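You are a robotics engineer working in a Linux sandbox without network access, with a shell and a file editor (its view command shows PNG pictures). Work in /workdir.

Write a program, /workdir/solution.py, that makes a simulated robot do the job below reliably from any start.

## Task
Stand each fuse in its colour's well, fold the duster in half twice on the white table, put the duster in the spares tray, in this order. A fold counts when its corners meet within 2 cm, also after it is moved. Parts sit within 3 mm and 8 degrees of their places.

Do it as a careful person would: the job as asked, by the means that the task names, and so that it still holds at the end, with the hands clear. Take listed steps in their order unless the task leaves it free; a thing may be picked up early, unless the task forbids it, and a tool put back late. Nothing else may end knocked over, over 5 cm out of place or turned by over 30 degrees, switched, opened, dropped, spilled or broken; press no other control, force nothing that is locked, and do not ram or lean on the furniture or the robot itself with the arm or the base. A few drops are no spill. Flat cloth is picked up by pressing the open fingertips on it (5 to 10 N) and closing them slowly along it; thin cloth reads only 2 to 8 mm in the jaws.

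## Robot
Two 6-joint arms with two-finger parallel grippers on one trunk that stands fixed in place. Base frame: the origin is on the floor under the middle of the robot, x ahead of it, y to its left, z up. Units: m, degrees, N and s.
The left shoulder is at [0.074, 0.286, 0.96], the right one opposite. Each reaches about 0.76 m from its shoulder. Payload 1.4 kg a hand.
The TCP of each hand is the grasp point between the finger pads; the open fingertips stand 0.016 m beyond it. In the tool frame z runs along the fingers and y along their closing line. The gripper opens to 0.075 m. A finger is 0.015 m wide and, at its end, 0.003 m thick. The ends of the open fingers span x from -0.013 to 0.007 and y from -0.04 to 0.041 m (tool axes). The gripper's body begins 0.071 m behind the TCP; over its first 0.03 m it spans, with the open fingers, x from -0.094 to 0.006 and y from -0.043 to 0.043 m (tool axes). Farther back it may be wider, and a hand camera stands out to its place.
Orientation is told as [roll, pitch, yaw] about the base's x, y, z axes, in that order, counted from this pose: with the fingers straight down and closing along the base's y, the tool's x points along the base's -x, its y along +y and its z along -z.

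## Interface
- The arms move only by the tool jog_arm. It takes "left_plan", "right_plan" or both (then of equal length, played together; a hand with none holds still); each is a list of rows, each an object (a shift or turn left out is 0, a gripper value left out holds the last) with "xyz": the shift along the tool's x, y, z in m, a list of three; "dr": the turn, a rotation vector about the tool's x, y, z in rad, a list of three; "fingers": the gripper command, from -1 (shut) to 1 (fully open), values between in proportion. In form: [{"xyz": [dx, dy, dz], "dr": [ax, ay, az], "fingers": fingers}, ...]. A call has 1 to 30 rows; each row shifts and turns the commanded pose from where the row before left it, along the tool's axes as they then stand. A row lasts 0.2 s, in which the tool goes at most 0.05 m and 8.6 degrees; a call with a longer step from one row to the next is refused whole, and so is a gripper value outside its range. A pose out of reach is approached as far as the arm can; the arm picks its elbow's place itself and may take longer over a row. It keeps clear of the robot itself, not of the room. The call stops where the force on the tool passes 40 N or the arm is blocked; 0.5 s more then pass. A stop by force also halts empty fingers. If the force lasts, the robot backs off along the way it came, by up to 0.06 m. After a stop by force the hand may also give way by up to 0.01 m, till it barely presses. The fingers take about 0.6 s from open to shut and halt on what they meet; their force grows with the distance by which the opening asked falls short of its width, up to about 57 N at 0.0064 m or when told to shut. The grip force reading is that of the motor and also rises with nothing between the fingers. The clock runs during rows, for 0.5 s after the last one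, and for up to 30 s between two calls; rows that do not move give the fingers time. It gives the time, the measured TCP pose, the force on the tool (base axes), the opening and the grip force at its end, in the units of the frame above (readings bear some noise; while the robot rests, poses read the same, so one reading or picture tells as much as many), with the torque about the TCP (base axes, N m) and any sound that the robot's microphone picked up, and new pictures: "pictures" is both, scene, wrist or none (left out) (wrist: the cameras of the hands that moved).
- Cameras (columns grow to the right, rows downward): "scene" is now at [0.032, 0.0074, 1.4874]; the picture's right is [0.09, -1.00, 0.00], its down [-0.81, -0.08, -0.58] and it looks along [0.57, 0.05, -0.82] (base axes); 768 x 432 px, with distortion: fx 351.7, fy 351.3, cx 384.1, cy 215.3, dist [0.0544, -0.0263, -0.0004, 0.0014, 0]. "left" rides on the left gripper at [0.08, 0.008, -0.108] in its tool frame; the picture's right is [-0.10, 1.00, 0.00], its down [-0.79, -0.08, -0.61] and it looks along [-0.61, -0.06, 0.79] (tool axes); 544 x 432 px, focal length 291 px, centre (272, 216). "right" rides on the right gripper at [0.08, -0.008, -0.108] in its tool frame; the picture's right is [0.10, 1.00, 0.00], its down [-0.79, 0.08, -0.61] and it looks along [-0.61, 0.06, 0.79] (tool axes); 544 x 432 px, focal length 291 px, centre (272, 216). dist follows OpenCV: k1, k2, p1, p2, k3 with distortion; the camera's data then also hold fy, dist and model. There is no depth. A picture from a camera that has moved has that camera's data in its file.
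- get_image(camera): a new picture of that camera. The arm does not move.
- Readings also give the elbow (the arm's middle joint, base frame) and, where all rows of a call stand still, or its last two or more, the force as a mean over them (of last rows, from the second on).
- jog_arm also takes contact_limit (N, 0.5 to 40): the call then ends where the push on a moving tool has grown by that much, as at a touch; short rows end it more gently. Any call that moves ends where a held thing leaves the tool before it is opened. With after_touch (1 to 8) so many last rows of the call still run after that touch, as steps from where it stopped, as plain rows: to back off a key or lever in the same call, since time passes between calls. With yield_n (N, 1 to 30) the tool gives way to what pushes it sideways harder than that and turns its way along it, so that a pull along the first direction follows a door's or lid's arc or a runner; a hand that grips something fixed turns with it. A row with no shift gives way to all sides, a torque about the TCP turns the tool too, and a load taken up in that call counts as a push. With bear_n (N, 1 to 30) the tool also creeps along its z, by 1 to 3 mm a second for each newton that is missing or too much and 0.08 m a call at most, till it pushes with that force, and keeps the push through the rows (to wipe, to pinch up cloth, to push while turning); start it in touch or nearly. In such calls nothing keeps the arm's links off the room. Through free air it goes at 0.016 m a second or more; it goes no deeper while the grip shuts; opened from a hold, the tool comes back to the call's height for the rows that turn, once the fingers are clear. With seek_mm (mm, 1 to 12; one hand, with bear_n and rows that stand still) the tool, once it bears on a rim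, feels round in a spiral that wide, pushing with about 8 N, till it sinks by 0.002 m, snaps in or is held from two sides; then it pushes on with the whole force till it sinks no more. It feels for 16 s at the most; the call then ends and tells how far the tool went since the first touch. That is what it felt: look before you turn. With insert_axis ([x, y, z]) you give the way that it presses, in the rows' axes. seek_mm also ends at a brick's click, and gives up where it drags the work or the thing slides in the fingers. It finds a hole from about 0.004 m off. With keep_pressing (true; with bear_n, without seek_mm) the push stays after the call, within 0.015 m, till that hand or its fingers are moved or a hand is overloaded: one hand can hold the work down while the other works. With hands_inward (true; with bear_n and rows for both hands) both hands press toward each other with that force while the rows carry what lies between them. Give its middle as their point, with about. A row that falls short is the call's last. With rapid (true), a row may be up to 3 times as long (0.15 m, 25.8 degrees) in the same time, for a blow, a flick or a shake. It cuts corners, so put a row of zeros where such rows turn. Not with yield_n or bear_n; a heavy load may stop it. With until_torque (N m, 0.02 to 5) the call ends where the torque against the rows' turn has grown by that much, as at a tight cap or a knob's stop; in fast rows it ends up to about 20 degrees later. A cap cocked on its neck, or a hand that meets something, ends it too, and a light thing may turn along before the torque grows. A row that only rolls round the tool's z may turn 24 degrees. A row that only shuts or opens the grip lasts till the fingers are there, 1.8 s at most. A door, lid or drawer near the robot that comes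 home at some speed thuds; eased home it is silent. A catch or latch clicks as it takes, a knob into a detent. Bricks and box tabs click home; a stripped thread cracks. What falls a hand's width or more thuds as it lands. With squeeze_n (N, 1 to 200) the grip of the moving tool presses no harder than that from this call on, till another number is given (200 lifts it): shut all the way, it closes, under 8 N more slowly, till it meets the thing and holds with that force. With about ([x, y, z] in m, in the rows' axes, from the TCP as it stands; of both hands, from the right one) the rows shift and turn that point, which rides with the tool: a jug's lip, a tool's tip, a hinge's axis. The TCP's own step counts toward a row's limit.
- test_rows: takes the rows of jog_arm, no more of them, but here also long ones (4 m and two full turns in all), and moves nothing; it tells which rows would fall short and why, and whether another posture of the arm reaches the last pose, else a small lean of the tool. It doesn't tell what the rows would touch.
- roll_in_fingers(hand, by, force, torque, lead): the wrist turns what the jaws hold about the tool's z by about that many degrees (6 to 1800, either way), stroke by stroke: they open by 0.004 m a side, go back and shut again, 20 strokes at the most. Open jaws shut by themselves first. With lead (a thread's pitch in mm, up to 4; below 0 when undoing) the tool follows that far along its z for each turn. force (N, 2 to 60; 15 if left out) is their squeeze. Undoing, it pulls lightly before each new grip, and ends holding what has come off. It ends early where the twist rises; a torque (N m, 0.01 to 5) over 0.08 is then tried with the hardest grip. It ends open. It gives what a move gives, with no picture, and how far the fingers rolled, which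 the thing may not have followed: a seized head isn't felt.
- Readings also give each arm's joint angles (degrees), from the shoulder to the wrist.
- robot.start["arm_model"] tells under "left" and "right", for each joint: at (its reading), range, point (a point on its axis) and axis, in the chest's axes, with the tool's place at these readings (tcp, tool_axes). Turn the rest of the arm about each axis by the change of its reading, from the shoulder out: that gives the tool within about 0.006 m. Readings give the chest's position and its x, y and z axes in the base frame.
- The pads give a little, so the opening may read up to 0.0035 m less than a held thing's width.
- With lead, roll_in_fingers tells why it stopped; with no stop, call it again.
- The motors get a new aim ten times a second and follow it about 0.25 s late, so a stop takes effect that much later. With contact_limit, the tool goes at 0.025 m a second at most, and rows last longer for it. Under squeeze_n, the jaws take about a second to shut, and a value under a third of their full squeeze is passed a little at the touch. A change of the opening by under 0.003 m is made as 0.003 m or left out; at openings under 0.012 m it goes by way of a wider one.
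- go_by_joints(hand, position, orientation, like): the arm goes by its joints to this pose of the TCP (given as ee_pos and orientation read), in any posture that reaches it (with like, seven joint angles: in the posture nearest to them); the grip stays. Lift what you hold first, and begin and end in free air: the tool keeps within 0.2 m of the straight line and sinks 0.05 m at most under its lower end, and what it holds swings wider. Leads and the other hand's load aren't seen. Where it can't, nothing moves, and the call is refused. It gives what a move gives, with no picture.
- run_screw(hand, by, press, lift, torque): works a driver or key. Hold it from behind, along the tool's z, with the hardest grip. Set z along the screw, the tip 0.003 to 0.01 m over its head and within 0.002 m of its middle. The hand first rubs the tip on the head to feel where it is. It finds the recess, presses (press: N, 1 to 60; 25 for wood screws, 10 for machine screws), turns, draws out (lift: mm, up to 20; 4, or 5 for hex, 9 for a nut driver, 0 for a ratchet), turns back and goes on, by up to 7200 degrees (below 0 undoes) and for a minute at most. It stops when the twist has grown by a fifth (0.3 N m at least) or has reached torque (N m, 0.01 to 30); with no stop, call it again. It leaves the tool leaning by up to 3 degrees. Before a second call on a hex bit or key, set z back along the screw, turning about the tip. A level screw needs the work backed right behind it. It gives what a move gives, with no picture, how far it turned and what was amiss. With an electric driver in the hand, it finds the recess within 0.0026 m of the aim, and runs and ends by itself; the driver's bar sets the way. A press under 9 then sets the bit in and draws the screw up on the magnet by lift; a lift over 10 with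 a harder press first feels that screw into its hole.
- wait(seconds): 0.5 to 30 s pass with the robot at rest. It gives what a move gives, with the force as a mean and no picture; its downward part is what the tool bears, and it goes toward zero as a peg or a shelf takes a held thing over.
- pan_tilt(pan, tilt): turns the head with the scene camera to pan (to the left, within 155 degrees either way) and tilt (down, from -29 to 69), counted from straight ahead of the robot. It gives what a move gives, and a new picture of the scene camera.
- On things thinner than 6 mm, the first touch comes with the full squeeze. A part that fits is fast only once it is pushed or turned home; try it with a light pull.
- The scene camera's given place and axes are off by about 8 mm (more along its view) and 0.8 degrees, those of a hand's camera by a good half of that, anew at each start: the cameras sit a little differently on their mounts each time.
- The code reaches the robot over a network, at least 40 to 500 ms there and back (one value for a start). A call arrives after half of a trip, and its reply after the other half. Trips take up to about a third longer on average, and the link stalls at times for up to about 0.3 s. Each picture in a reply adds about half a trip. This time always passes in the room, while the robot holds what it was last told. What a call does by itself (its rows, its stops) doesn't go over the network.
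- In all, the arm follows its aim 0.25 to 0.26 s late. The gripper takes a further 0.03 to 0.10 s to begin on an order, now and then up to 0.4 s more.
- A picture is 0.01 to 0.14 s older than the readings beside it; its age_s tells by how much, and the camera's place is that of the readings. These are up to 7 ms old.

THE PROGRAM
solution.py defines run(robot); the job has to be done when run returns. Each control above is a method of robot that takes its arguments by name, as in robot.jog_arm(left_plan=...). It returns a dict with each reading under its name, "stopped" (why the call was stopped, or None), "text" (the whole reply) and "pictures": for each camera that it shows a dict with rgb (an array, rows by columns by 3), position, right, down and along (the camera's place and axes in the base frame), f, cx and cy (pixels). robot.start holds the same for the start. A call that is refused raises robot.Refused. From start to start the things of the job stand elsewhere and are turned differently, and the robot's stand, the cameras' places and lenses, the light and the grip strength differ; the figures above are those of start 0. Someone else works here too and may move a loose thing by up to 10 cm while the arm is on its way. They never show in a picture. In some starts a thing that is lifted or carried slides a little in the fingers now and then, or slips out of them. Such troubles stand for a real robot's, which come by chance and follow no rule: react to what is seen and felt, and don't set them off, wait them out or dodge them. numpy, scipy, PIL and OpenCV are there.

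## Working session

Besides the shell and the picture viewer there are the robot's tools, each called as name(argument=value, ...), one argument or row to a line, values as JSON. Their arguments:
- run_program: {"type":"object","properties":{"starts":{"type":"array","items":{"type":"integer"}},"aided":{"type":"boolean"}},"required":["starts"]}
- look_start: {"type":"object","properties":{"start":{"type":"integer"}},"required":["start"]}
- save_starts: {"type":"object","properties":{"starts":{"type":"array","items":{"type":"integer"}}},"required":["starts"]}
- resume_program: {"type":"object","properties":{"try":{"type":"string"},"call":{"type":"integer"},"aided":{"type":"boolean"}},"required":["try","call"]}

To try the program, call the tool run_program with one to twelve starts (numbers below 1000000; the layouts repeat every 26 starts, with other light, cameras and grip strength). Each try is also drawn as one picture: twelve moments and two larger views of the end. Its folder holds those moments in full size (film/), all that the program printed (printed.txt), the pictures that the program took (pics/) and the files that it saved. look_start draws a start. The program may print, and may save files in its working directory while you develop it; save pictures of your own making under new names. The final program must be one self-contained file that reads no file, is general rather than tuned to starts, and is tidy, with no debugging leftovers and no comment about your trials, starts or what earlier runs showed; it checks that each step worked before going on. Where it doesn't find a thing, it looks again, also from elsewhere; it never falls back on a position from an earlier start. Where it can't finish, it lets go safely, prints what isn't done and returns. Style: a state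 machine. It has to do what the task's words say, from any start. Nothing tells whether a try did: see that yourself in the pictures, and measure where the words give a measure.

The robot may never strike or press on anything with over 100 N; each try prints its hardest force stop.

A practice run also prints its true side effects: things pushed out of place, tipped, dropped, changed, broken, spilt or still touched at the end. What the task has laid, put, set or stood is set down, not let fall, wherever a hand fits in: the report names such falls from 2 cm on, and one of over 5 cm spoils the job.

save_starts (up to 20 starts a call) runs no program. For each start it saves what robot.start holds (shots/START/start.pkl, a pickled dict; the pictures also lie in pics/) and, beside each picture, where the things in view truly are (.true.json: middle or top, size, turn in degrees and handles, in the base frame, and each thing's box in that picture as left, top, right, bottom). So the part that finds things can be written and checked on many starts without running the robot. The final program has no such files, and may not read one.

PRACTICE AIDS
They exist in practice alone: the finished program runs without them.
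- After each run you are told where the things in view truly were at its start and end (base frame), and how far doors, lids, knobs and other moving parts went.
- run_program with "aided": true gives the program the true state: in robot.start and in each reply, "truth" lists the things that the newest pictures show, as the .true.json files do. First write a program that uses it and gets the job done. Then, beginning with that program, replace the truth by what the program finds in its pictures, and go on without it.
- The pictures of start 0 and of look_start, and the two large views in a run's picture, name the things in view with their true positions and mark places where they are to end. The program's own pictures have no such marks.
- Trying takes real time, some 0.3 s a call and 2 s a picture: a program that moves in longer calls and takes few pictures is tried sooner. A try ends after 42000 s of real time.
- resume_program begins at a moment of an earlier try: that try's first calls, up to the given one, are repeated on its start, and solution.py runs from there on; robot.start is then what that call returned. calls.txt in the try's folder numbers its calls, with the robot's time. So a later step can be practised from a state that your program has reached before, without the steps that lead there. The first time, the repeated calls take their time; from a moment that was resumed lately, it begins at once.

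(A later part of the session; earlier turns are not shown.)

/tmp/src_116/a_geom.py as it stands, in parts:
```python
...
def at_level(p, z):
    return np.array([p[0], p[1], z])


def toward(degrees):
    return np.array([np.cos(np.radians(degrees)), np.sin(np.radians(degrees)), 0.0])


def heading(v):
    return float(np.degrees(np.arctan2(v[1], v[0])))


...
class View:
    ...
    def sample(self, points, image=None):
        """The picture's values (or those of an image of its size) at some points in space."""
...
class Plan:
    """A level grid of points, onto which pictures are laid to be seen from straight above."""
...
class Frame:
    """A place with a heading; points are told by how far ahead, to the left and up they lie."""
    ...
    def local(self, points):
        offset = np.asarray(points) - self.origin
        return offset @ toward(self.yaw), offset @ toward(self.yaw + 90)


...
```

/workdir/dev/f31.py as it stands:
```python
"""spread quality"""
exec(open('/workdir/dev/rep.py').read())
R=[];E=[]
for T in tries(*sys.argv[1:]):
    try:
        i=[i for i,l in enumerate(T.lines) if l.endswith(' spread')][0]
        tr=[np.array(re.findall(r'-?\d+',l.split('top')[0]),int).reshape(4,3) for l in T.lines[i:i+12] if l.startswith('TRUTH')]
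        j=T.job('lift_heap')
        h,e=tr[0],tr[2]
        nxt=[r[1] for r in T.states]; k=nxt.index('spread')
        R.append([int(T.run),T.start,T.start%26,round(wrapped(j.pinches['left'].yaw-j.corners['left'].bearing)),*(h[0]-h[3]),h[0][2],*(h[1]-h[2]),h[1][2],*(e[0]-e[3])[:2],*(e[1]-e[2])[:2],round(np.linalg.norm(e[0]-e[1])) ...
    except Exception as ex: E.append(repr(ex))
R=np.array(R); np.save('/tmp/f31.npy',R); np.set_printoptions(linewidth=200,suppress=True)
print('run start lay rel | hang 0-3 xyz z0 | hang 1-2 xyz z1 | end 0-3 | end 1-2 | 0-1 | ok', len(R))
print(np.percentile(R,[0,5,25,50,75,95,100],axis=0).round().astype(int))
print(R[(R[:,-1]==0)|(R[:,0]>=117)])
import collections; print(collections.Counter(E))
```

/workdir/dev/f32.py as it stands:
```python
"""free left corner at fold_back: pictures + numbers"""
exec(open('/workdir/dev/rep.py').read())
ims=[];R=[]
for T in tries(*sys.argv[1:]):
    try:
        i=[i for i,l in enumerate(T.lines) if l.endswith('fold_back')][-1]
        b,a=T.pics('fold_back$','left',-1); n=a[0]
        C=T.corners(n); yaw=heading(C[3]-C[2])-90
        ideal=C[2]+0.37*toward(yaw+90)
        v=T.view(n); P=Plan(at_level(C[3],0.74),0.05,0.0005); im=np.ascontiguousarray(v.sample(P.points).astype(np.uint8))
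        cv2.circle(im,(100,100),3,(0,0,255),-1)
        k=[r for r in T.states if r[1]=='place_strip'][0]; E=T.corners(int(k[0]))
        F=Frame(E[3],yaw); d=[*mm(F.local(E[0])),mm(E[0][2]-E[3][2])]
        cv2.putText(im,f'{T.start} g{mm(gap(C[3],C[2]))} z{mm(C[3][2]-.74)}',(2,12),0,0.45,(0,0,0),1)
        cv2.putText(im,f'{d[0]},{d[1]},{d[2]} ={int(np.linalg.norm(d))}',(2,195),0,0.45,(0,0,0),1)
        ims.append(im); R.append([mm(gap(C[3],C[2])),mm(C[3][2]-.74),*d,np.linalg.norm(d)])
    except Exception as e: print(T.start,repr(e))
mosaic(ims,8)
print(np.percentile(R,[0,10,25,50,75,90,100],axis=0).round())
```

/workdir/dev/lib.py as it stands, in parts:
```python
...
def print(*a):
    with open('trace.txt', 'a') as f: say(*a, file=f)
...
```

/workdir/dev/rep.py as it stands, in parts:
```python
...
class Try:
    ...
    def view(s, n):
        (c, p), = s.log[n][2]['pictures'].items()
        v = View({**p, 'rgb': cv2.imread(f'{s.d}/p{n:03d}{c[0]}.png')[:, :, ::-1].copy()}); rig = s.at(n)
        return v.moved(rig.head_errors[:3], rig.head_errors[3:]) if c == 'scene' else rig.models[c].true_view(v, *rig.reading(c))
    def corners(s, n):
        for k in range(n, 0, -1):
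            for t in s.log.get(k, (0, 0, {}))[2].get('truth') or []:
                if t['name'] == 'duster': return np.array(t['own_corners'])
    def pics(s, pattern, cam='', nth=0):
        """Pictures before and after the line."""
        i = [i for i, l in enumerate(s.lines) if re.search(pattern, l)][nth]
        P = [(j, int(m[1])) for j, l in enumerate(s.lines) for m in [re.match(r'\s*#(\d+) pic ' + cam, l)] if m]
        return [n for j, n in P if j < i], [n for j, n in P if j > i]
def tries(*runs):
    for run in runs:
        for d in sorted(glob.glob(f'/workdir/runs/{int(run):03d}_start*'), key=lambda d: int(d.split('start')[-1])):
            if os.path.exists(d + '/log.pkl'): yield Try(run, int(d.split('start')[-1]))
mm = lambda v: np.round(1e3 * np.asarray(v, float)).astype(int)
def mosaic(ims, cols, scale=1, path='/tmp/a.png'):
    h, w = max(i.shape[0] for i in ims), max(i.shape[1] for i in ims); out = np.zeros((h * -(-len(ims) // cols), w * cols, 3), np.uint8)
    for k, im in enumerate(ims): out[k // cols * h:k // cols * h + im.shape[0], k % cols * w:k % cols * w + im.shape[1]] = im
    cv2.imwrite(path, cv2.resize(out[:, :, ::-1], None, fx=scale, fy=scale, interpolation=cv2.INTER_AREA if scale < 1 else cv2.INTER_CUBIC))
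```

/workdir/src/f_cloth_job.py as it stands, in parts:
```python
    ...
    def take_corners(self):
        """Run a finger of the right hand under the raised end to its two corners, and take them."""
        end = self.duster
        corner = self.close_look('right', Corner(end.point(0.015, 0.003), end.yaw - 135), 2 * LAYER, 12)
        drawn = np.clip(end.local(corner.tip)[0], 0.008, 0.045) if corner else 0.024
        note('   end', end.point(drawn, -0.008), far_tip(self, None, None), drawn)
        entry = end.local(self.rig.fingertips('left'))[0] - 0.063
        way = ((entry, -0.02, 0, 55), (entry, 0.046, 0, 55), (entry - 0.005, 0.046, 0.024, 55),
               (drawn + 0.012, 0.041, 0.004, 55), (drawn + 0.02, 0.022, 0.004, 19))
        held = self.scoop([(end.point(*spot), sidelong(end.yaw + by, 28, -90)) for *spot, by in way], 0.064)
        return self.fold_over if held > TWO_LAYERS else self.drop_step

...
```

run_program(
  starts=[1309,1311,1312,1314,1357,1319,1327,1329,1330,1331,1332,1334],
  aided=true,
)

```text
start 1309: the program ran to its end; ended at 150 s after 78 calls; force stops 0; side effects: none; picture: runs/118_start1309/film.png
truly, at the start (base frame, m): green spare fuse middle [0.271, -0.331, 0.769], turned -81.0 degrees; red spare fuse middle [0.283, -0.128, 0.769], turned -116.0 degrees; blue spare fuse middle [0.303, -0.453, 0.769], turned -103.0 degrees; yellow spare fuse middle [0.26, -0.198, 0.769], turned -113.0 degrees; white spare fuse middle [0.3, -0.408, 0.769], turned -74.0 degrees; duster middle [0.437, 0.182, 0.762], its own corners [[0.376, 0.267, 0.741], [0.359, 0.138, 0.768], [0.42, 0.08, 0.741], [0.542, 0.303, 0.741]], 29% lying open; white table top [0.5, -0.024, 0.74], turned -82.0 degrees; spares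 tray top [0.538, -0.321, 0.744], turned -82.0 degrees; spares tray middle [0.507, -0.326, 0.755], turned -82.0 degrees
truly, at the end (base frame, m): green spare fuse middle [0.271, -0.331, 0.769], turned -81.0 degrees; red spare fuse middle [0.283, -0.128, 0.769], turned -116.0 degrees; blue spare fuse middle [0.303, -0.453, 0.769], turned -103.0 degrees; yellow spare fuse middle [0.26, -0.198, 0.769], turned -113.0 degrees; white spare fuse middle [0.3, -0.408, 0.769], turned -74.0 degrees; duster middle [0.401, 0.186, 0.742], its own corners [[0.316, 0.371, 0.745], [0.31, 0.004, 0.749], [0.303, 0.003, 0.741], [0.318, 0.376, 0.741]], 53% lying open; white table top [0.5, -0.024, 0.74], turned -82.0 degrees; spares tray top [0.538, -0.321, 0.744], turned -82.0 degrees; spares tray middle [0.507, -0.326, 0.755], turned -82.0 degrees
Not done: stand the fuses in their wells; fold the duster twice; put the duster in the tray

start 1311: the program ran to its end; ended at 178 s after 80 calls; force stops 0; side effects: none; picture: runs/118_start1311/film.png
truly, at the start (base frame, m): green spare fuse middle [0.34, -0.308, 0.769], turned -90.0 degrees; red spare fuse middle [0.375, -0.114, 0.769], turned -90.0 degrees; blue spare fuse middle [0.396, -0.472, 0.769], turned -76.0 degrees; yellow spare fuse middle [0.33, -0.229, 0.769], turned -88.0 degrees; white spare fuse middle [0.348, -0.383, 0.769], turned -77.0 degrees; duster middle [0.446, 0.207, 0.762], its own corners [[0.376, 0.285, 0.741], [0.373, 0.155, 0.768], [0.44, 0.104, 0.741], [0.538, 0.338, 0.741]], 29% lying open; white table top [0.529, 0.009, 0.74], turned -76.0 degrees; spares tray top [0.597, -0.283, 0.744], turned -76.0 degrees; spares tray middle [0.567, -0.291, 0.755], turned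 -76.0 degrees
truly, at the end (base frame, m): green spare fuse middle [0.34, -0.308, 0.769], turned -90.0 degrees; red spare fuse middle [0.375, -0.114, 0.769], turned -90.0 degrees; blue spare fuse middle [0.396, -0.472, 0.769], turned -76.0 degrees; yellow spare fuse middle [0.33, -0.229, 0.769], turned -88.0 degrees; white spare fuse middle [0.348, -0.383, 0.769], turned -77.0 degrees; duster middle [0.444, 0.19, 0.742], its own corners [[0.384, 0.376, 0.748], [0.336, 0.021, 0.751], [0.33, 0.015, 0.741], [0.379, 0.386, 0.741]], 51% lying open; white table top [0.529, 0.009, 0.74], turned -76.0 degrees; spares tray top [0.597, -0.283, 0.744], turned -76.0 degrees; spares tray middle [0.567, -0.291, 0.755], turned -76.0 degrees
Not done: stand the fuses in their wells; fold the duster twice; put the duster in the tray

start 1312: the program ran to its end; ended at 174 s after 78 calls; force stops 0; side effects: none; picture: runs/118_start1312/film.png
truly, at the start (base frame, m): green spare fuse middle [0.278, -0.248, 0.769], turned -93.0 degrees; red spare fuse middle [0.289, -0.133, 0.769], turned -97.0 degrees; blue spare fuse middle [0.327, -0.425, 0.769], turned -71.0 degrees; yellow spare fuse middle [0.294, -0.201, 0.769], turned -89.0 degrees; white spare fuse middle [0.289, -0.311, 0.769], turned -88.0 degrees; duster middle [0.431, 0.251, 0.762], its own corners [[0.367, 0.334, 0.741], [0.355, 0.205, 0.768], [0.417, 0.148, 0.741], [0.533, 0.374, 0.741]], 29% lying open; white table top [0.499, 0.047, 0.74], turned -80.0 degrees; spares tray top [0.545, -0.249, 0.744], turned -80.0 degrees; spares tray middle [0.514, -0.254, 0.755], turned -80.0 degrees
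truly, at the end (base frame, m): green spare fuse middle [0.278, -0.248, 0.769], turned -93.0 degrees; red spare fuse middle [0.289, -0.133, 0.769], turned -97.0 degrees; blue spare fuse middle [0.327, -0.425, 0.769], turned -71.0 degrees; yellow spare fuse middle [0.294, -0.201, 0.769], turned -89.0 degrees; white spare fuse middle [0.289, -0.311, 0.769], turned -88.0 degrees; duster middle [0.426, 0.182, 0.742], its own corners [[0.349, 0.372, 0.743], [0.327, 0.005, 0.749], [0.325, -0.001, 0.741], [0.351, 0.374, 0.741]], 51% lying open; white table top [0.499, 0.047, 0.74], turned -80.0 degrees; spares tray top [0.545, -0.249, 0.744], turned -80.0 degrees; spares tray middle [0.514, -0.254, 0.755], turned -80.0 degrees
Not done: stand the fuses in their wells; fold the duster twice; put the duster in the tray

start 1314: the program ran to its end; ended at 153 s after 80 calls; force stops 0; side effects: none; picture: runs/118_start1314/film.png
truly, at the start (base frame, m): green spare fuse middle [0.334, -0.312, 0.769], turned -83.0 degrees; red spare fuse middle [0.346, -0.11, 0.769], turned -68.0 degrees; blue spare fuse middle [0.347, -0.473, 0.769], turned -62.0 degrees; yellow spare fuse middle [0.302, -0.183, 0.769], turned -58.0 degrees; white spare fuse middle [0.328, -0.248, 0.769], turned -64.0 degrees; duster middle [0.449, 0.201, 0.762], its own corners [[0.383, 0.283, 0.741], [0.373, 0.154, 0.768], [0.437, 0.098, 0.741], [0.548, 0.327, 0.741]], 29% lying open; white table top [0.521, -0.001, 0.74], turned -79.0 degrees; spares tray top [0.574, -0.296, 0.744], turned -79.0 degrees; spares tray middle [0.543, -0.302, 0.755], turned -79.0 degrees
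truly, at the end (base frame, m): green spare fuse middle [0.334, -0.312, 0.769], turned -83.0 degrees; red spare fuse middle [0.346, -0.11, 0.769], turned -68.0 degrees; blue spare fuse middle [0.347, -0.473, 0.769], turned -62.0 degrees; yellow spare fuse middle [0.302, -0.183, 0.769], turned -58.0 degrees; white spare fuse middle [0.328, -0.248, 0.769], turned -64.0 degrees; duster middle [0.466, 0.176, 0.742], its own corners [[0.418, 0.373, 0.744], [0.344, 0.016, 0.753], [0.338, 0.011, 0.741], [0.421, 0.377, 0.741]], 52% lying open; white table top [0.521, -0.001, 0.74], turned -79.0 degrees; spares tray top [0.574, -0.296, 0.744], turned -79.0 degrees; spares tray middle [0.543, -0.302, 0.755], turned -79.0 degrees
Not done: stand the fuses in their wells; fold the duster twice; put the duster in the tray

start 1357: the program ran to its end; ended at 249 s after 136 calls; force stops 0; side effects: none; picture: runs/118_start1357/film.png
truly, at the start (base frame, m): green spare fuse middle [0.278, -0.343, 0.769], turned -86.0 degrees; red spare fuse middle [0.401, -0.155, 0.769], turned -119.0 degrees; blue spare fuse middle [0.302, -0.462, 0.769], turned -82.0 degrees; yellow spare fuse middle [0.286, -0.249, 0.769], turned -69.0 degrees; white spare fuse middle [0.277, -0.414, 0.769], turned -82.0 degrees; duster middle [0.454, 0.16, 0.762], its own corners [[0.396, 0.248, 0.741], [0.374, 0.119, 0.768], [0.433, 0.059, 0.741], [0.563, 0.277, 0.741]], 29% lying open; white table top [0.508, -0.048, 0.74], turned -84.0 degrees; spares tray top [0.534, -0.346, 0.744], turned -84.0 degrees; spares tray middle [0.503, -0.35, 0.755], turned -84.0 degrees
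truly, at the end (base frame, m): green spare fuse middle [0.278, -0.343, 0.769], turned -86.0 degrees; red spare fuse middle [0.401, -0.155, 0.769], turned -119.0 degrees; blue spare fuse middle [0.302, -0.462, 0.769], turned -82.0 degrees; yellow spare fuse middle [0.286, -0.249, 0.769], turned -69.0 degrees; white spare fuse middle [0.277, -0.414, 0.769], turned -82.0 degrees; duster middle [0.438, 0.232, 0.744], its own corners [[0.386, 0.42, 0.748], [0.317, 0.063, 0.751], [0.326, 0.06, 0.741], [0.391, 0.432, 0.741]], 47% lying open; white table top [0.508, -0.048, 0.74], turned -84.0 degrees; spares tray top [0.534, -0.346, 0.744], turned -84.0 degrees; spares tray middle [0.503, -0.35, 0.755], turned -84.0 degrees
Not done: stand the fuses in their wells; fold the duster twice; put the duster in the tray

start 1319: the program ran to its end; ended at 178 s after 75 calls; force stops 0; side effects: none; picture: runs/118_start1319/film.png
truly, at the start (base frame, m): green spare fuse middle [0.291, -0.306, 0.769], turned -87.0 degrees; red spare fuse middle [0.353, -0.138, 0.769], turned -96.0 degrees; blue spare fuse middle [0.422, -0.507, 0.769], turned -84.0 degrees; yellow spare fuse middle [0.283, -0.181, 0.769], turned -100.0 degrees; white spare fuse middle [0.318, -0.396, 0.769], turned -75.0 degrees; duster middle [0.466, 0.179, 0.762], its own corners [[0.406, 0.265, 0.741], [0.388, 0.136, 0.768], [0.448, 0.077, 0.741], [0.573, 0.298, 0.741]], 29% lying open; white table top [0.525, -0.028, 0.74], turned -83.0 degrees; spares tray top [0.558, -0.326, 0.744], turned -83.0 degrees; spares tray middle [0.528, -0.33, 0.755], turned -83.0 degrees
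truly, at the end (base frame, m): green spare fuse middle [0.291, -0.306, 0.769], turned -87.0 degrees; red spare fuse middle [0.353, -0.138, 0.769], turned -96.0 degrees; blue spare fuse middle [0.422, -0.507, 0.769], turned -84.0 degrees; yellow spare fuse middle [0.283, -0.181, 0.769], turned -100.0 degrees; white spare fuse middle [0.318, -0.396, 0.769], turned -75.0 degrees; duster middle [0.585, 0.135, 0.753], its own corners [[0.422, 0.078, 0.742], [0.681, -0.011, 0.745], [0.438, 0.151, 0.741], [0.618, 0.361, 0.743]], 40% lying open; white table top [0.525, -0.028, 0.74], turned -83.0 degrees; spares tray top [0.558, -0.326, 0.744], turned -83.0 degrees; spares tray middle [0.528, -0.33, 0.755], turned -83.0 degrees
Not done: stand the fuses in their wells; fold the duster twice; put the duster in the tray

start 1327: the program ran to its end; ended at 173 s after 85 calls; force stops 0; side effects: none; picture: runs/118_start1327/film.png
truly, at the start (base frame, m): green spare fuse middle [0.306, -0.33, 0.769], turned -76.0 degrees; red spare fuse middle [0.301, -0.127, 0.769], turned -52.0 degrees; blue spare fuse middle [0.342, -0.467, 0.769], turned -68.0 degrees; yellow spare fuse middle [0.304, -0.233, 0.769], turned -93.0 degrees; white spare fuse middle [0.323, -0.42, 0.769], turned -92.0 degrees; duster middle [0.469, 0.184, 0.762], its own corners [[0.407, 0.269, 0.741], [0.392, 0.139, 0.768], [0.453, 0.082, 0.741], [0.573, 0.306, 0.741]], 29% lying open; white table top [0.533, -0.021, 0.74], turned -81.0 degrees; spares tray top [0.574, -0.318, 0.744], turned -81.0 degrees; spares tray middle [0.544, -0.323, 0.755], turned -81.0 degrees
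truly, at the end (base frame, m): green spare fuse middle [0.306, -0.33, 0.769], turned -76.0 degrees; red spare fuse middle [0.301, -0.127, 0.769], turned -52.0 degrees; blue spare fuse middle [0.342, -0.467, 0.769], turned -68.0 degrees; yellow spare fuse middle [0.304, -0.233, 0.769], turned -93.0 degrees; white spare fuse middle [0.323, -0.42, 0.769], turned -92.0 degrees; duster middle [0.395, 0.175, 0.742], its own corners [[0.325, 0.365, 0.751], [0.292, 0.003, 0.754], [0.286, -0.002, 0.741], [0.322, 0.361, 0.741]], 51% lying open; white table top [0.533, -0.021, 0.74], turned -81.0 degrees; spares tray top [0.574, -0.318, 0.744], turned -81.0 degrees; spares tray middle [0.544, -0.323, 0.755], turned -81.0 degrees
Not done: stand the fuses in their wells; fold the duster twice; put the duster in the tray

start 1329: the program ran to its end; ended at 240 s after 101 calls; force stops 0; side effects: none; picture: runs/118_start1329/film.png
truly, at the start (base frame, m): green spare fuse middle [0.298, -0.284, 0.769], turned -94.0 degrees; red spare fuse middle [0.269, -0.168, 0.769], turned -86.0 degrees; blue spare fuse middle [0.311, -0.423, 0.769], turned -100.0 degrees; yellow spare fuse middle [0.285, -0.218, 0.769], turned -92.0 degrees; white spare fuse middle [0.3, -0.333, 0.769], turned -75.0 degrees; duster middle [0.479, 0.199, 0.762], its own corners [[0.423, 0.288, 0.741], [0.398, 0.16, 0.768], [0.455, 0.098, 0.741], [0.592, 0.312, 0.741]], 29% lying open; white table top [0.527, -0.01, 0.74], turned -86.0 degrees; spares tray top [0.545, -0.31, 0.744], turned -86.0 degrees; spares tray middle [0.514, -0.312, 0.755], turned -86.0 degrees
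truly, at the end (base frame, m): green spare fuse middle [0.298, -0.284, 0.769], turned -94.0 degrees; red spare fuse middle [0.269, -0.168, 0.769], turned -86.0 degrees; blue spare fuse middle [0.311, -0.423, 0.769], turned -100.0 degrees; yellow spare fuse middle [0.285, -0.218, 0.769], turned -92.0 degrees; white spare fuse middle [0.3, -0.333, 0.769], turned -75.0 degrees; duster middle [0.385, 0.186, 0.742], its own corners [[0.318, 0.379, 0.743], [0.279, 0.013, 0.751], [0.273, 0.01, 0.741], [0.317, 0.378, 0.741]], 49% lying open; white table top [0.527, -0.01, 0.74], turned -86.0 degrees; spares tray top [0.545, -0.31, 0.744], turned -86.0 degrees; spares tray middle [0.514, -0.312, 0.755], turned -86.0 degrees
Not done: stand the fuses in their wells; fold the duster twice; put the duster in the tray

start 1330: the program ran to its end; ended at 204 s after 111 calls; force stops 0; side effects: none; picture: runs/118_start1330/film.png
truly, at the start (base frame, m): green spare fuse middle [0.323, -0.283, 0.769], turned -110.0 degrees; red spare fuse middle [0.284, -0.19, 0.769], turned -66.0 degrees; blue spare fuse middle [0.373, -0.461, 0.769], turned -56.0 degrees; yellow spare fuse middle [0.292, -0.111, 0.769], turned -104.0 degrees; white spare fuse middle [0.33, -0.337, 0.769], turned -80.0 degrees; duster middle [0.428, 0.215, 0.762], its own corners [[0.36, 0.296, 0.741], [0.353, 0.166, 0.768], [0.418, 0.112, 0.741], [0.524, 0.343, 0.741]], 29% lying open; white table top [0.504, 0.014, 0.74], turned -78.0 degrees; spares tray top [0.563, -0.28, 0.744], turned -78.0 degrees; spares tray middle [0.532, -0.286, 0.755], turned -78.0 degrees
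truly, at the end (base frame, m): green spare fuse middle [0.323, -0.283, 0.769], turned -110.0 degrees; red spare fuse middle [0.284, -0.19, 0.769], turned -66.0 degrees; blue spare fuse middle [0.373, -0.461, 0.769], turned -56.0 degrees; yellow spare fuse middle [0.292, -0.111, 0.769], turned -104.0 degrees; white spare fuse middle [0.33, -0.337, 0.769], turned -80.0 degrees; duster middle [0.388, 0.184, 0.742], its own corners [[0.324, 0.372, 0.76], [0.28, 0.01, 0.75], [0.274, 0.009, 0.741], [0.327, 0.369, 0.754]], 52% lying open; white table top [0.504, 0.014, 0.74], turned -78.0 degrees; spares tray top [0.563, -0.28, 0.744], turned -78.0 degrees; spares tray middle [0.532, -0.286, 0.755], turned -78.0 degrees
Not done: stand the fuses in their wells; fold the duster twice; put the duster in the tray

start 1331: the program ran to its end; ended at 166 s after 81 calls; force stops 0; side effects: none; picture: runs/118_start1331/film.png
truly, at the start (base frame, m): green spare fuse middle [0.278, -0.343, 0.769], turned -86.0 degrees; red spare fuse middle [0.401, -0.155, 0.769], turned -119.0 degrees; blue spare fuse middle [0.302, -0.462, 0.769], turned -82.0 degrees; yellow spare fuse middle [0.286, -0.249, 0.769], turned -69.0 degrees; white spare fuse middle [0.277, -0.414, 0.769], turned -82.0 degrees; duster middle [0.454, 0.16, 0.762], its own corners [[0.396, 0.248, 0.741], [0.374, 0.119, 0.768], [0.433, 0.059, 0.741], [0.563, 0.277, 0.741]], 29% lying open; white table top [0.508, -0.048, 0.74], turned -84.0 degrees; spares tray top [0.534, -0.346, 0.744], turned -84.0 degrees; spares tray middle [0.503, -0.35, 0.755], turned -84.0 degrees
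truly, at the end (base frame, m): green spare fuse middle [0.278, -0.343, 0.769], turned -86.0 degrees; red spare fuse middle [0.401, -0.155, 0.769], turned -119.0 degrees; blue spare fuse middle [0.302, -0.462, 0.769], turned -82.0 degrees; yellow spare fuse middle [0.286, -0.249, 0.769], turned -69.0 degrees; white spare fuse middle [0.277, -0.414, 0.769], turned -82.0 degrees; duster middle [0.418, 0.165, 0.742], its own corners [[0.344, 0.351, 0.756], [0.32, -0.014, 0.75], [0.313, -0.016, 0.741], [0.347, 0.35, 0.751]], 52% lying open; white table top [0.508, -0.048, 0.74], turned -84.0 degrees; spares tray top [0.534, -0.346, 0.744], turned -84.0 degrees; spares tray middle [0.503, -0.35, 0.755], turned -84.0 degrees
Not done: stand the fuses in their wells; fold the duster twice; put the duster in the tray

start 1332: the program ran to its end; ended at 198 s after 84 calls; force stops 0; side effects: none; picture: runs/118_start1332/film.png
truly, at the start (base frame, m): green spare fuse middle [0.244, -0.33, 0.769], turned -75.0 degrees; red spare fuse middle [0.279, -0.18, 0.769], turned -113.0 degrees; blue spare fuse middle [0.249, -0.452, 0.769], turned -67.0 degrees; yellow spare fuse middle [0.251, -0.22, 0.769], turned -80.0 degrees; white spare fuse middle [0.25, -0.405, 0.769], turned -85.0 degrees; duster middle [0.451, 0.155, 0.762], its own corners [[0.396, 0.244, 0.741], [0.37, 0.117, 0.768], [0.426, 0.054, 0.741], [0.565, 0.267, 0.741]], 29% lying open; white table top [0.497, -0.055, 0.74], turned -86.0 degrees; spares tray top [0.511, -0.355, 0.744], turned -86.0 degrees; spares tray middle [0.48, -0.357, 0.755], turned -86.0 degrees
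truly, at the end (base frame, m): green spare fuse middle [0.244, -0.33, 0.769], turned -75.0 degrees; red spare fuse middle [0.279, -0.18, 0.769], turned -113.0 degrees; blue spare fuse middle [0.249, -0.452, 0.769], turned -67.0 degrees; yellow spare fuse middle [0.251, -0.22, 0.769], turned -80.0 degrees; white spare fuse middle [0.25, -0.405, 0.769], turned -85.0 degrees; duster middle [0.425, 0.166, 0.742], its own corners [[0.372, 0.361, 0.759], [0.309, 0.0, 0.75], [0.303, -0.003, 0.741], [0.371, 0.35, 0.75]], 51% lying open; white table top [0.497, -0.055, 0.74], turned -86.0 degrees; spares tray top [0.511, -0.355, 0.744], turned -86.0 degrees; spares tray middle [0.48, -0.357, 0.755], turned -86.0 degrees
Not done: stand the fuses in their wells; fold the duster twice; put the duster in the tray

start 1334: the program ran to its end; ended at 203 s after 100 calls; force stops 0; side effects: none; picture: runs/118_start1334/film.png
truly, at the start (base frame, m): green spare fuse middle [0.317, -0.218, 0.769], turned -60.0 degrees; red spare fuse middle [0.285, -0.092, 0.769], turned -85.0 degrees; blue spare fuse middle [0.364, -0.336, 0.769], turned -61.0 degrees; yellow spare fuse middle [0.292, -0.139, 0.769], turned -83.0 degrees; white spare fuse middle [0.337, -0.283, 0.769], turned -91.0 degrees; duster middle [0.402, 0.316, 0.762], its own corners [[0.329, 0.391, 0.741], [0.331, 0.261, 0.768], [0.4, 0.212, 0.741], [0.488, 0.45, 0.741]], 29% lying open; white table top [0.493, 0.121, 0.74], turned -74.0 degrees; spares tray top [0.575, -0.167, 0.744], turned -74.0 degrees; spares tray middle [0.545, -0.176, 0.755], turned -74.0 degrees
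truly, at the end (base frame, m): green spare fuse middle [0.317, -0.218, 0.769], turned -60.0 degrees; red spare fuse middle [0.285, -0.092, 0.769], turned -85.0 degrees; blue spare fuse middle [0.364, -0.336, 0.769], turned -61.0 degrees; yellow spare fuse middle [0.292, -0.139, 0.769], turned -83.0 degrees; white spare fuse middle [0.337, -0.283, 0.769], turned -91.0 degrees; duster middle [0.453, 0.205, 0.742], its own corners [[0.397, 0.384, 0.751], [0.36, 0.026, 0.752], [0.357, 0.019, 0.741], [0.366, 0.388, 0.741]], 50% lying open; white table top [0.493, 0.121, 0.74], turned -74.0 degrees; spares tray top [0.575, -0.167, 0.744], turned -74.0 degrees; spares tray middle [0.545, -0.176, 0.755], turned -74.0 degrees
Not done: stand the fuses in their wells; fold the duster twice; put the duster in the tray
```

```bash
cd /workdir && R=$(ls runs | tail -1 | cut -c1-3) && python dev/f31.py $R | tail -13; python dev/f32.py $R
```

```text
[[ 118 1309    9  -10  -46  -17 -356   67  -49   10 -288  122 -375  -46 -295  -24  368    1]
 [ 118 1311   11  -10  -35   14 -332   85  -46   15 -308   90 -355   16 -362   10  370    1]
 [ 118 1312   12  -10  -31   27 -334   92  -73   19 -321   86 -361   16 -369    8  369    1]
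 [ 118 1314   14  -13  -61   14 -330   89  -69   23 -315   96 -362   31 -340   29  369    1]
 [ 118 1319   19  -93  -35 -272 -203  187   -4 -200  209  341 -196 -283  243 -162  274    0]
 [ 118 1327    1  -90  -74   24 -326   63  -62    8 -319   85 -320   33 -318    0  370    1]
 [ 118 1329    3  -90  -63   39 -315   77  -60   16 -317   85 -327   29 -315    2  373    1]
 [ 118 1330    4  -93  -27    6 -354   44  -86   -5 -310  100 -332    7 -298  -21  371    1]
 [ 118 1331    5  -90  -50    0 -350   47  -74  -20 -296  106 -346   -2 -277  -12  364    1]
 [ 118 1332    6  -90  -69   37 -322   80  -55   13 -300  106 -316   43 -294    5  371    1]
 [ 118 1334    8  -90  -62   37 -330   67  -62   28 -326   77 -327  -11 -317  -39  370    1]
 [ 118 1357    5  -10  -22   20 -332   92  -44   11 -301  101 -334   -2 -308   22  348    1]]
Counter()
1319 IndexError('list index out of range')
[[357.   1.  -3. -13.   2.   2.]
 [363.   1.  -3. -10.   2.   3.]
 [364.   1.  -2.  -5.   4.   6.]
 [370.   1.  -2.  -2.   6.   7.]
 [374.   6.   2.   2.   8.  14.]
 [377.  13.   6.   4.  10.  15.]
 [378.  14.  31.  11.  10.  33.]]
```

View /tmp/a.png

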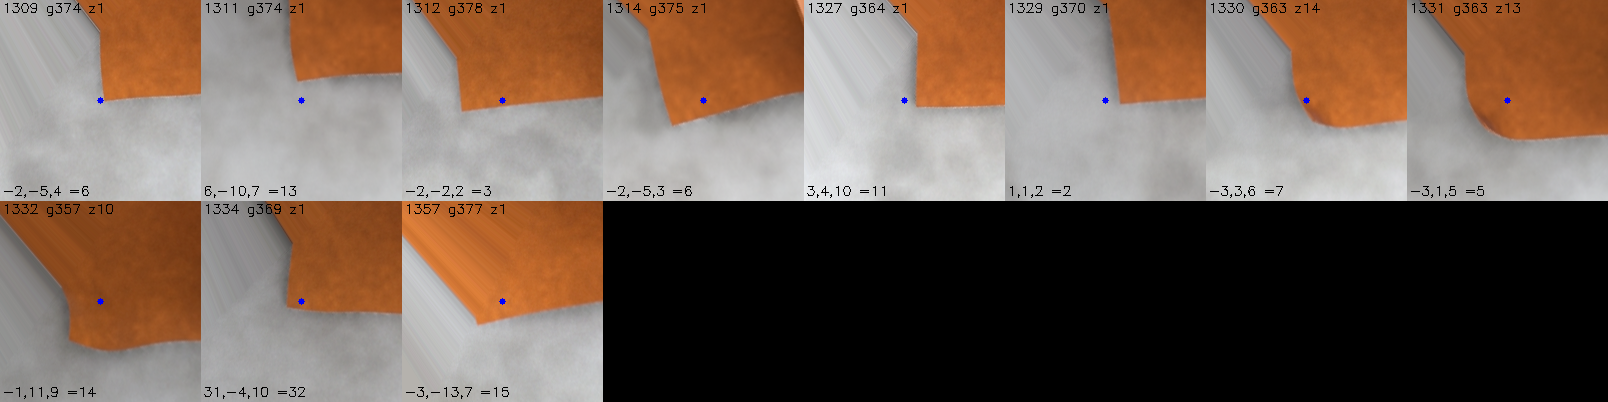

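```bash
cd /workdir; sed -n '/pinch_heap/,$p' runs/118_start1319/trace.txt | cut -c1-170 | grep -v "pic " | head -50; cat > dev/sv.py <<'E'
"""sv.py RUN START [cams] : scene pictures (top views) and hand pictures from the cloth part on"""
exec(open('/workdir/dev/rep.py').read())
T=Try(sys.argv[1],int(sys.argv[2])); a,b=(int(x) for x in sys.argv[3:5]); ims=[]
for n in sorted(T.log):
    p=T.log[n][2].get('pictures')
    if p and a<=n<=b:
        c=list(p)[0]
        if len(sys.argv)>5 and c[0] not in sys.argv[5]: continue
        v=T.view(n); im=np.ascontiguousarray(v.sample(Plan([0.48,0.18,0.74],0.27,0.00125).points).astype(np.uint8) if c=='scene' else v.rgb)
        cv2.putText(im,f'{n}{c[0]}',(5,25),0,0.9,(0,0,255),2); ims.append(im)
mosaic(ims,5,0.55)
E
python dev/sv.py 118 1319 29 62
```

```text
#31 t=59 pinch_heap
  corner left ([575.8 318.4 736.8], [-22 6 0], 0, 0.8229)
  corner right ([460.6 84.9 736.8], [-10 -1 0], 9, 0.6953)
TRUTH [[406 265 1] [388 136 28] [448 76 1] [573 298 1]] top 78 | 0-3 [-168 -27 0] 1-2 [-58 62 27] 2-3 [-133 -218 0] spread 255
   arrive {left: [-4.1394 -1.6088 -7.0525], right: [0.8353 -1.7843 -5.205]} ([0.3 -0.6 0.3], [0.1 -0.3 -0])
   arrive {left: [2.501 -1.1533 4.8106], right: [0.9123 -0.9453 1.4498]} ([0 0.6 0.2], [-0.1 -0 0.1])
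TRUTH [[406 265 1] [388 136 29] [448 76 1] [573 298 1]] top 78 | 0-3 [-168 -27 0] 1-2 [-58 62 28] 2-3 [-133 -218 0] spread 255
   pressed {left: ([-2.8 1.1 3.6], 8), right: ([-4.5 -4.2 0.4], 10.7)}
   pressed {left: ([-2.8 1.1 4.5], 7), right: ([-4.5 -4.2 0.5], 10.4)}
TRUTH [[407 264 1] [387 136 28] [450 77 19] [568 303 1]] top 74 | 0-3 [-162 -33 0] 1-2 [-61 61 9] 2-3 [-126 -222 18] spread 256
   closed {left: (0, 2, [0 1 1]), right: (2.2, 22, [-5 -1 -1])}
#40 t=81 drop_step
TRUTH [[407 264 1] [387 136 28] [442 69 19] [568 303 1]] top 74 | 0-3 [-162 -33 0] 1-2 [-53 69 9] 2-3 [-134 -229 18] spread 266
TRUTH [[407 263 1] [387 136 28] [440 77 21] [592 290 1]] top 75 | 0-3 [-186 -21 0] 1-2 [-51 61 7] 2-3 [-159 -208 20] spread 262
TRUTH [[407 263 1] [387 136 28] [440 77 21] [589 304 1]] top 75 | 0-3 [-183 -35 0] 1-2 [-51 61 7] 2-3 [-157 -222 20] spread 272
#43 t=86 survey_duster
survey [0.4462 0.0872 0.7368] 12.32 size 0.217 0.1773 1.047
#46 t=96 pinch_heap
  corner left ([596.9 311.9 741.3], [-17 -6 0], -3, 0.7287)
  corner right ([365.1 192.7 737.3], [-26 9 0], 6, 0.4704)
TRUTH [[406 278 1] [379 150 25] [434 88 8] [589 306 1]] top 70 | 0-3 [-184 -22 0] 1-2 [-53 64 17] 2-3 [-163 -212 7] spread 268
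TRUTH [[405 279 1] [378 149 22] [434 90 5] [589 307 1]] top 69 | 0-3 [-185 -22 0] 1-2 [-54 61 17] 2-3 [-162 -211 4] spread 267
   arrive {left: [0.719 -0.8144 -1.7109], right: [0.2776 1.6813 0.913]} ([-0.3 0.3 -0.1], [-0.4 0.3 -0.3])
TRUTH [[405 279 1] [384 146 20] [434 88 1] [582 307 1]] top 67 | 0-3 [-178 -22 0] 1-2 [-48 60 19] 2-3 [-156 -214 0] spread 264
   pressed {left: ([-3.3 -0.3 -1], 10.8), right: ([3 4.5 0.1], 9.4)}
TRUTH [[394 290 1] [379 150 19] [436 71 1] [571 278 1]] top 64 | 0-3 [-176 18 0] 1-2 [-54 81 18] 2-3 [-142 -202 0] spread 247
   closed {left: (6.2, 12, [-2 -4 0]), right: (5.6, 30, [12 12 1])}
#55 t=129 lift_heap
TRUTH [[369 269 1] [388 121 20] [439 62 1] [570 280 22]] top 77 | 0-3 [-201 -4 -21] 1-2 [-49 61 19] 2-3 [-139 -213 -21] spread 255
TRUTH [[383 116 74] [461 -17 115] [580 56 5] [436 311 157]] top 201 | 0-3 [-60 -193 -83] 1-2 [-121 -69 110] 2-3 [135 -260 -152] spread 332
#57 t=133 spread
TRUTH [[189 72 187] [250 -44 341] [254 156 132] [224 344 390]] top 420 | 0-3 [-44 -271 -203] 1-2 [-11 -200 209] 2-3 [23 -189 -258] spread 392
TRUTH [[422 78 2] [669 -17 4] [438 151 1] [604 354 28]] top 60 | 0-3 [-192 -269 -26] 1-2 [225 -176 3] 2-3 [-173 -197 -27] spread 377
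TRUTH [[422 78 2] [681 -11 5] [438 151 1] [618 361 3]] top 56 | 0-3 [-206 -276 -1] 1-2 [237 -170 4] 2-3 [-187 -204 -2] spread 377
#61 t=147 survey_duster
survey [0.5251 0.0272 0.7368] 5.797 size 0.2046 0.2453 1.304
#64 t=156 pinch_heap
  corner left ([437.6 84.6 740.2], [-8 -3 0], 0, 0.8318)
  corner right None
  corner left ([438.2 84.6 740.2], [-7 -3 0], 0, 0.8503)
  corner right None
#70 t=164 drop_step
#72 t=169 survey_duster
survey [0.525 0.0276 0.7368] 5.797 size 0.2046 0.2443 1.31
#75 t=177 pinch_heap
```

View /tmp/a.png

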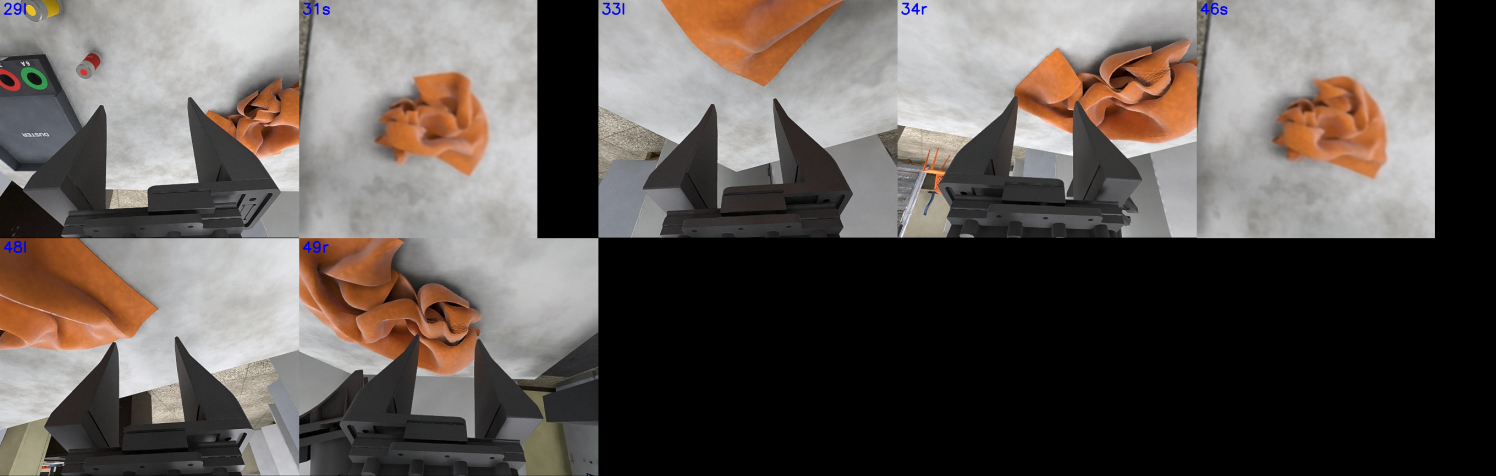

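```bash
cd /workdir && for s in 1357 1334; do sed -n '/ spread$/,$p' runs/118_start$s/trace.txt | cut -c1-150 | grep -v "pic \|arrive\|pressed\|TRUTH\|aimed" | head -48; echo; done; python dev/sv.py 118 1357 45 140 s; cp /tmp/a.png /tmp/b.png; python dev/sv.py 118 1334 45 140 sl
```

```text
#44 t=89 spread
#48 t=102 survey_duster
survey [0.3128 0.0582 0.7443] -4.086 size 0.3521 0.3452 1.002
#51 t=112 pinch_edge
  corner left ([350.7 389.2 739.7], [-19 -10 0], -3, 0.6762)
  corner right ([331 23.8 741.2], [-15 -8 0], 12, 0.9055)
   closed {left: (1.8, 0, [-10 8 -0]), right: (1.6, 0, [-6 -10 -1])}
#60 t=129 lift_edge
#62 t=132 lay_half
taut 360 (1.8, 1.3)
#66 t=143 fold_back
laid [0.3814 0.2362 0.7443] -10.39 0.3492 0.05246
#67 t=143 lay_half
taut 358 (1.8, 1.3)
#71 t=155 fold_back
laid [0.3882 0.252 0.7443] -12.16 0.3775 0.004769
  corner left ([411.9 443.6 743.3], [-26 13 0], 0, 0.5378)
  corner right ([334 74 744], [-4 0 0], 0, 0.6405)
#79 t=166 check_crease
   crease left 0.1629
   crease scene 0.172
#81 t=166 lay_half
taut 360 (1.8, 1.3)
#85 t=178 fold_back
laid [0.3807 0.2512 0.7443] -11.31 0.3748 0.003824
  corner left None
  corner right ([330.3 67.9 744], [-3 -4 0], 0, 0.6373)
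  corner left ([396.2 439 743.3], [-29 13 0], 0, 0.5659)
  corner right ([329.3 66.2 744], [-1 -2 0], 0, 0.6458)
#95 t=189 check_crease
   crease left 0.1659
   crease scene 0.173
#97 t=189 lay_half
taut 362 (1.8, 1.3)
#101 t=200 fold_back
laid [0.3784 0.2505 0.7443] -12.03 0.3742 0.00469
  corner left None
  corner right ([323.5 68.1 744], [-5 -4 0], 0, 0.6)
  corner left ([396.7 436.5 743.3], [-26 12 0], 0, 0.574)
  corner right ([321.5 65.6 744], [-2 -3 0], 0, 0.6565)
#112 t=213 check_crease
   crease left 0.1682
   crease scene 0.1721
#114 t=213 lay_half
taut 361 (1.8, 1.3)
#118 t=225 fold_back
laid [0.3717 0.252 0.7443] -11.27 0.3762 0.004892
  corner left None

#43 t=93 spread
   smooth 10 {left: -0.001603}
#52 t=117 survey_duster
survey [0.3196 0.0334 0.7364] 7.125 size 0.3473 0.3487 1.016
#56 t=128 pinch_edge
  corner left ([255.4 383 734.9], [-14 -9 0], 0, 0.9573)
  corner right ([328.7 29.9 737.6], [-10 -5 0], 0, 0.8899)
   closed {left: (2, 0, [-10 5 -0]), right: (1.8, 0, [-2 -6 0])}
#65 t=144 lift_edge
#67 t=148 lay_half
taut 333 (1.8, 1.8)
#71 t=159 fold_back
laid [0.3867 0.2014 0.7364] 6.947 0.3596 0.007201
  corner left ([368.5 380.2 738.9], [-7 -6 0], 0, 0.7298)
  corner right ([383 18.4 737.7], [-15 2 0], 0, 0.8172)
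#79 t=170 check_crease
   crease left 0.1883
   crease scene 0.1888
#81 t=170 lay_half
taut 334 (1.8, 1.8)
#85 t=182 fold_back
laid [0.374 0.2126 0.7364] 5.216 0.363 0.007029
  corner left ([359.7 393.7 738.9], [-9 -4 0], 0, 0.6959)
  corner right ([364.1 27.1 737.7], [-15 -1 0], 0, 0.8308)
#93 t=193 check_crease
   crease left 0.1749
   crease scene 0.1859
#97 t=196 survey_duster
survey [0.3638 0.0271 0.7364] -2.386 size 0.1853 0.3782 1.01
#100 t=203 place_strip
```

View /tmp/b.png

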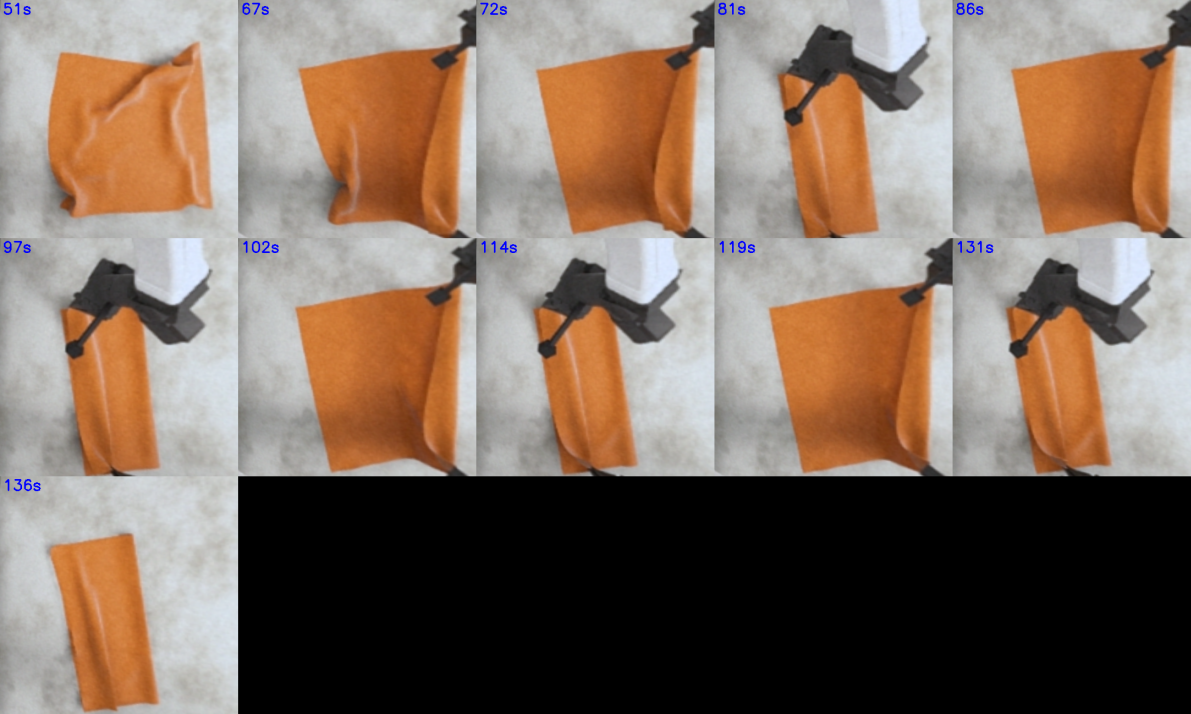

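View /tmp/a.png

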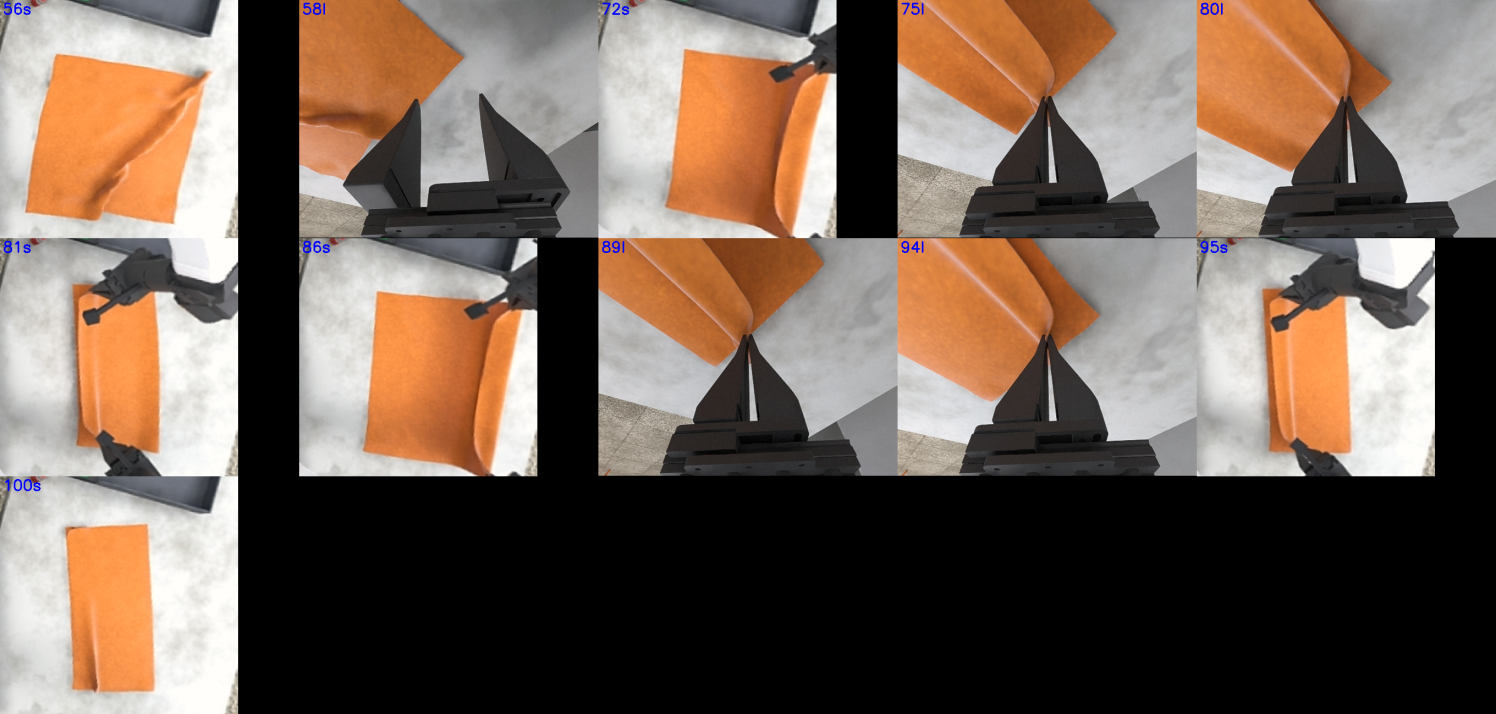

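```bash
cd /workdir && cat > dev/f33.py <<'E'
"""near left corner of the strip after fold 1, as the left camera sees it"""
exec(open('/workdir/dev/rep.py').read())
ims=[];R=[]
for T in tries(*sys.argv[1:]):
    try:
        if not any(r[1]=='fold_back' for r in T.states): continue
        b,a=T.pics('place_strip$','left',0); n=a[0]
        E=T.corners(n); yaw=heading(E[3]-E[2])-90
        v=T.view(n); F=Frame(at_level(E[3],0.744),yaw)
        u=np.linspace(0.11,-0.04,200); w=np.linspace(0.04,-0.11,200)
        pts=F.origin+u[:,None,None]*toward(yaw)+w[None,:,None]*toward(yaw+90)
        im=np.ascontiguousarray(v.sample(pts).astype(np.uint8))
        d=[*mm(F.local(E[0])),mm(E[0][2]-E[3][2])]
        Z=T.corners(max(T.log)); fin=mm(np.linalg.norm(Z[0]-Z[3])) if any(r[1]=='fold_over' for r in T.states) else -1
        cv2.putText(im,f'{T.run} {T.start}',(2,12),0,0.45,(0,0,0),1)
        cv2.putText(im,f'{d[0]},{d[1]},{d[2]} ={int(np.linalg.norm(d))} > {fin}',(2,195),0,0.45,(0,0,0),1)
        ims.append(im); R.append([*d,np.linalg.norm(d),fin])
    except Exception as e: pass
R=np.array(R); o=np.argsort(-R[:,3])
mosaic([ims[i] for i in o[:40]],8)
print(len(R)); print(np.percentile(R,[0,10,25,50,75,90,95,100],axis=0).round())
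E
python dev/f33.py $(seq 72 116)
```

```text
129
[[-25. -15.  -5.   2.  -1.]
 [ -5.  -4.   3.   6.   2.]
 [ -3.   0.   5.   8.   2.]
 [ -1.   3.   7.  11.   3.]
 [  9.   5.  10.  18.   5.]
 [ 16.   8.  18.  26.   8.]
 [ 20.   9.  21.  28.  17.]
 [ 33.  30.  25.  35.  35.]]
```

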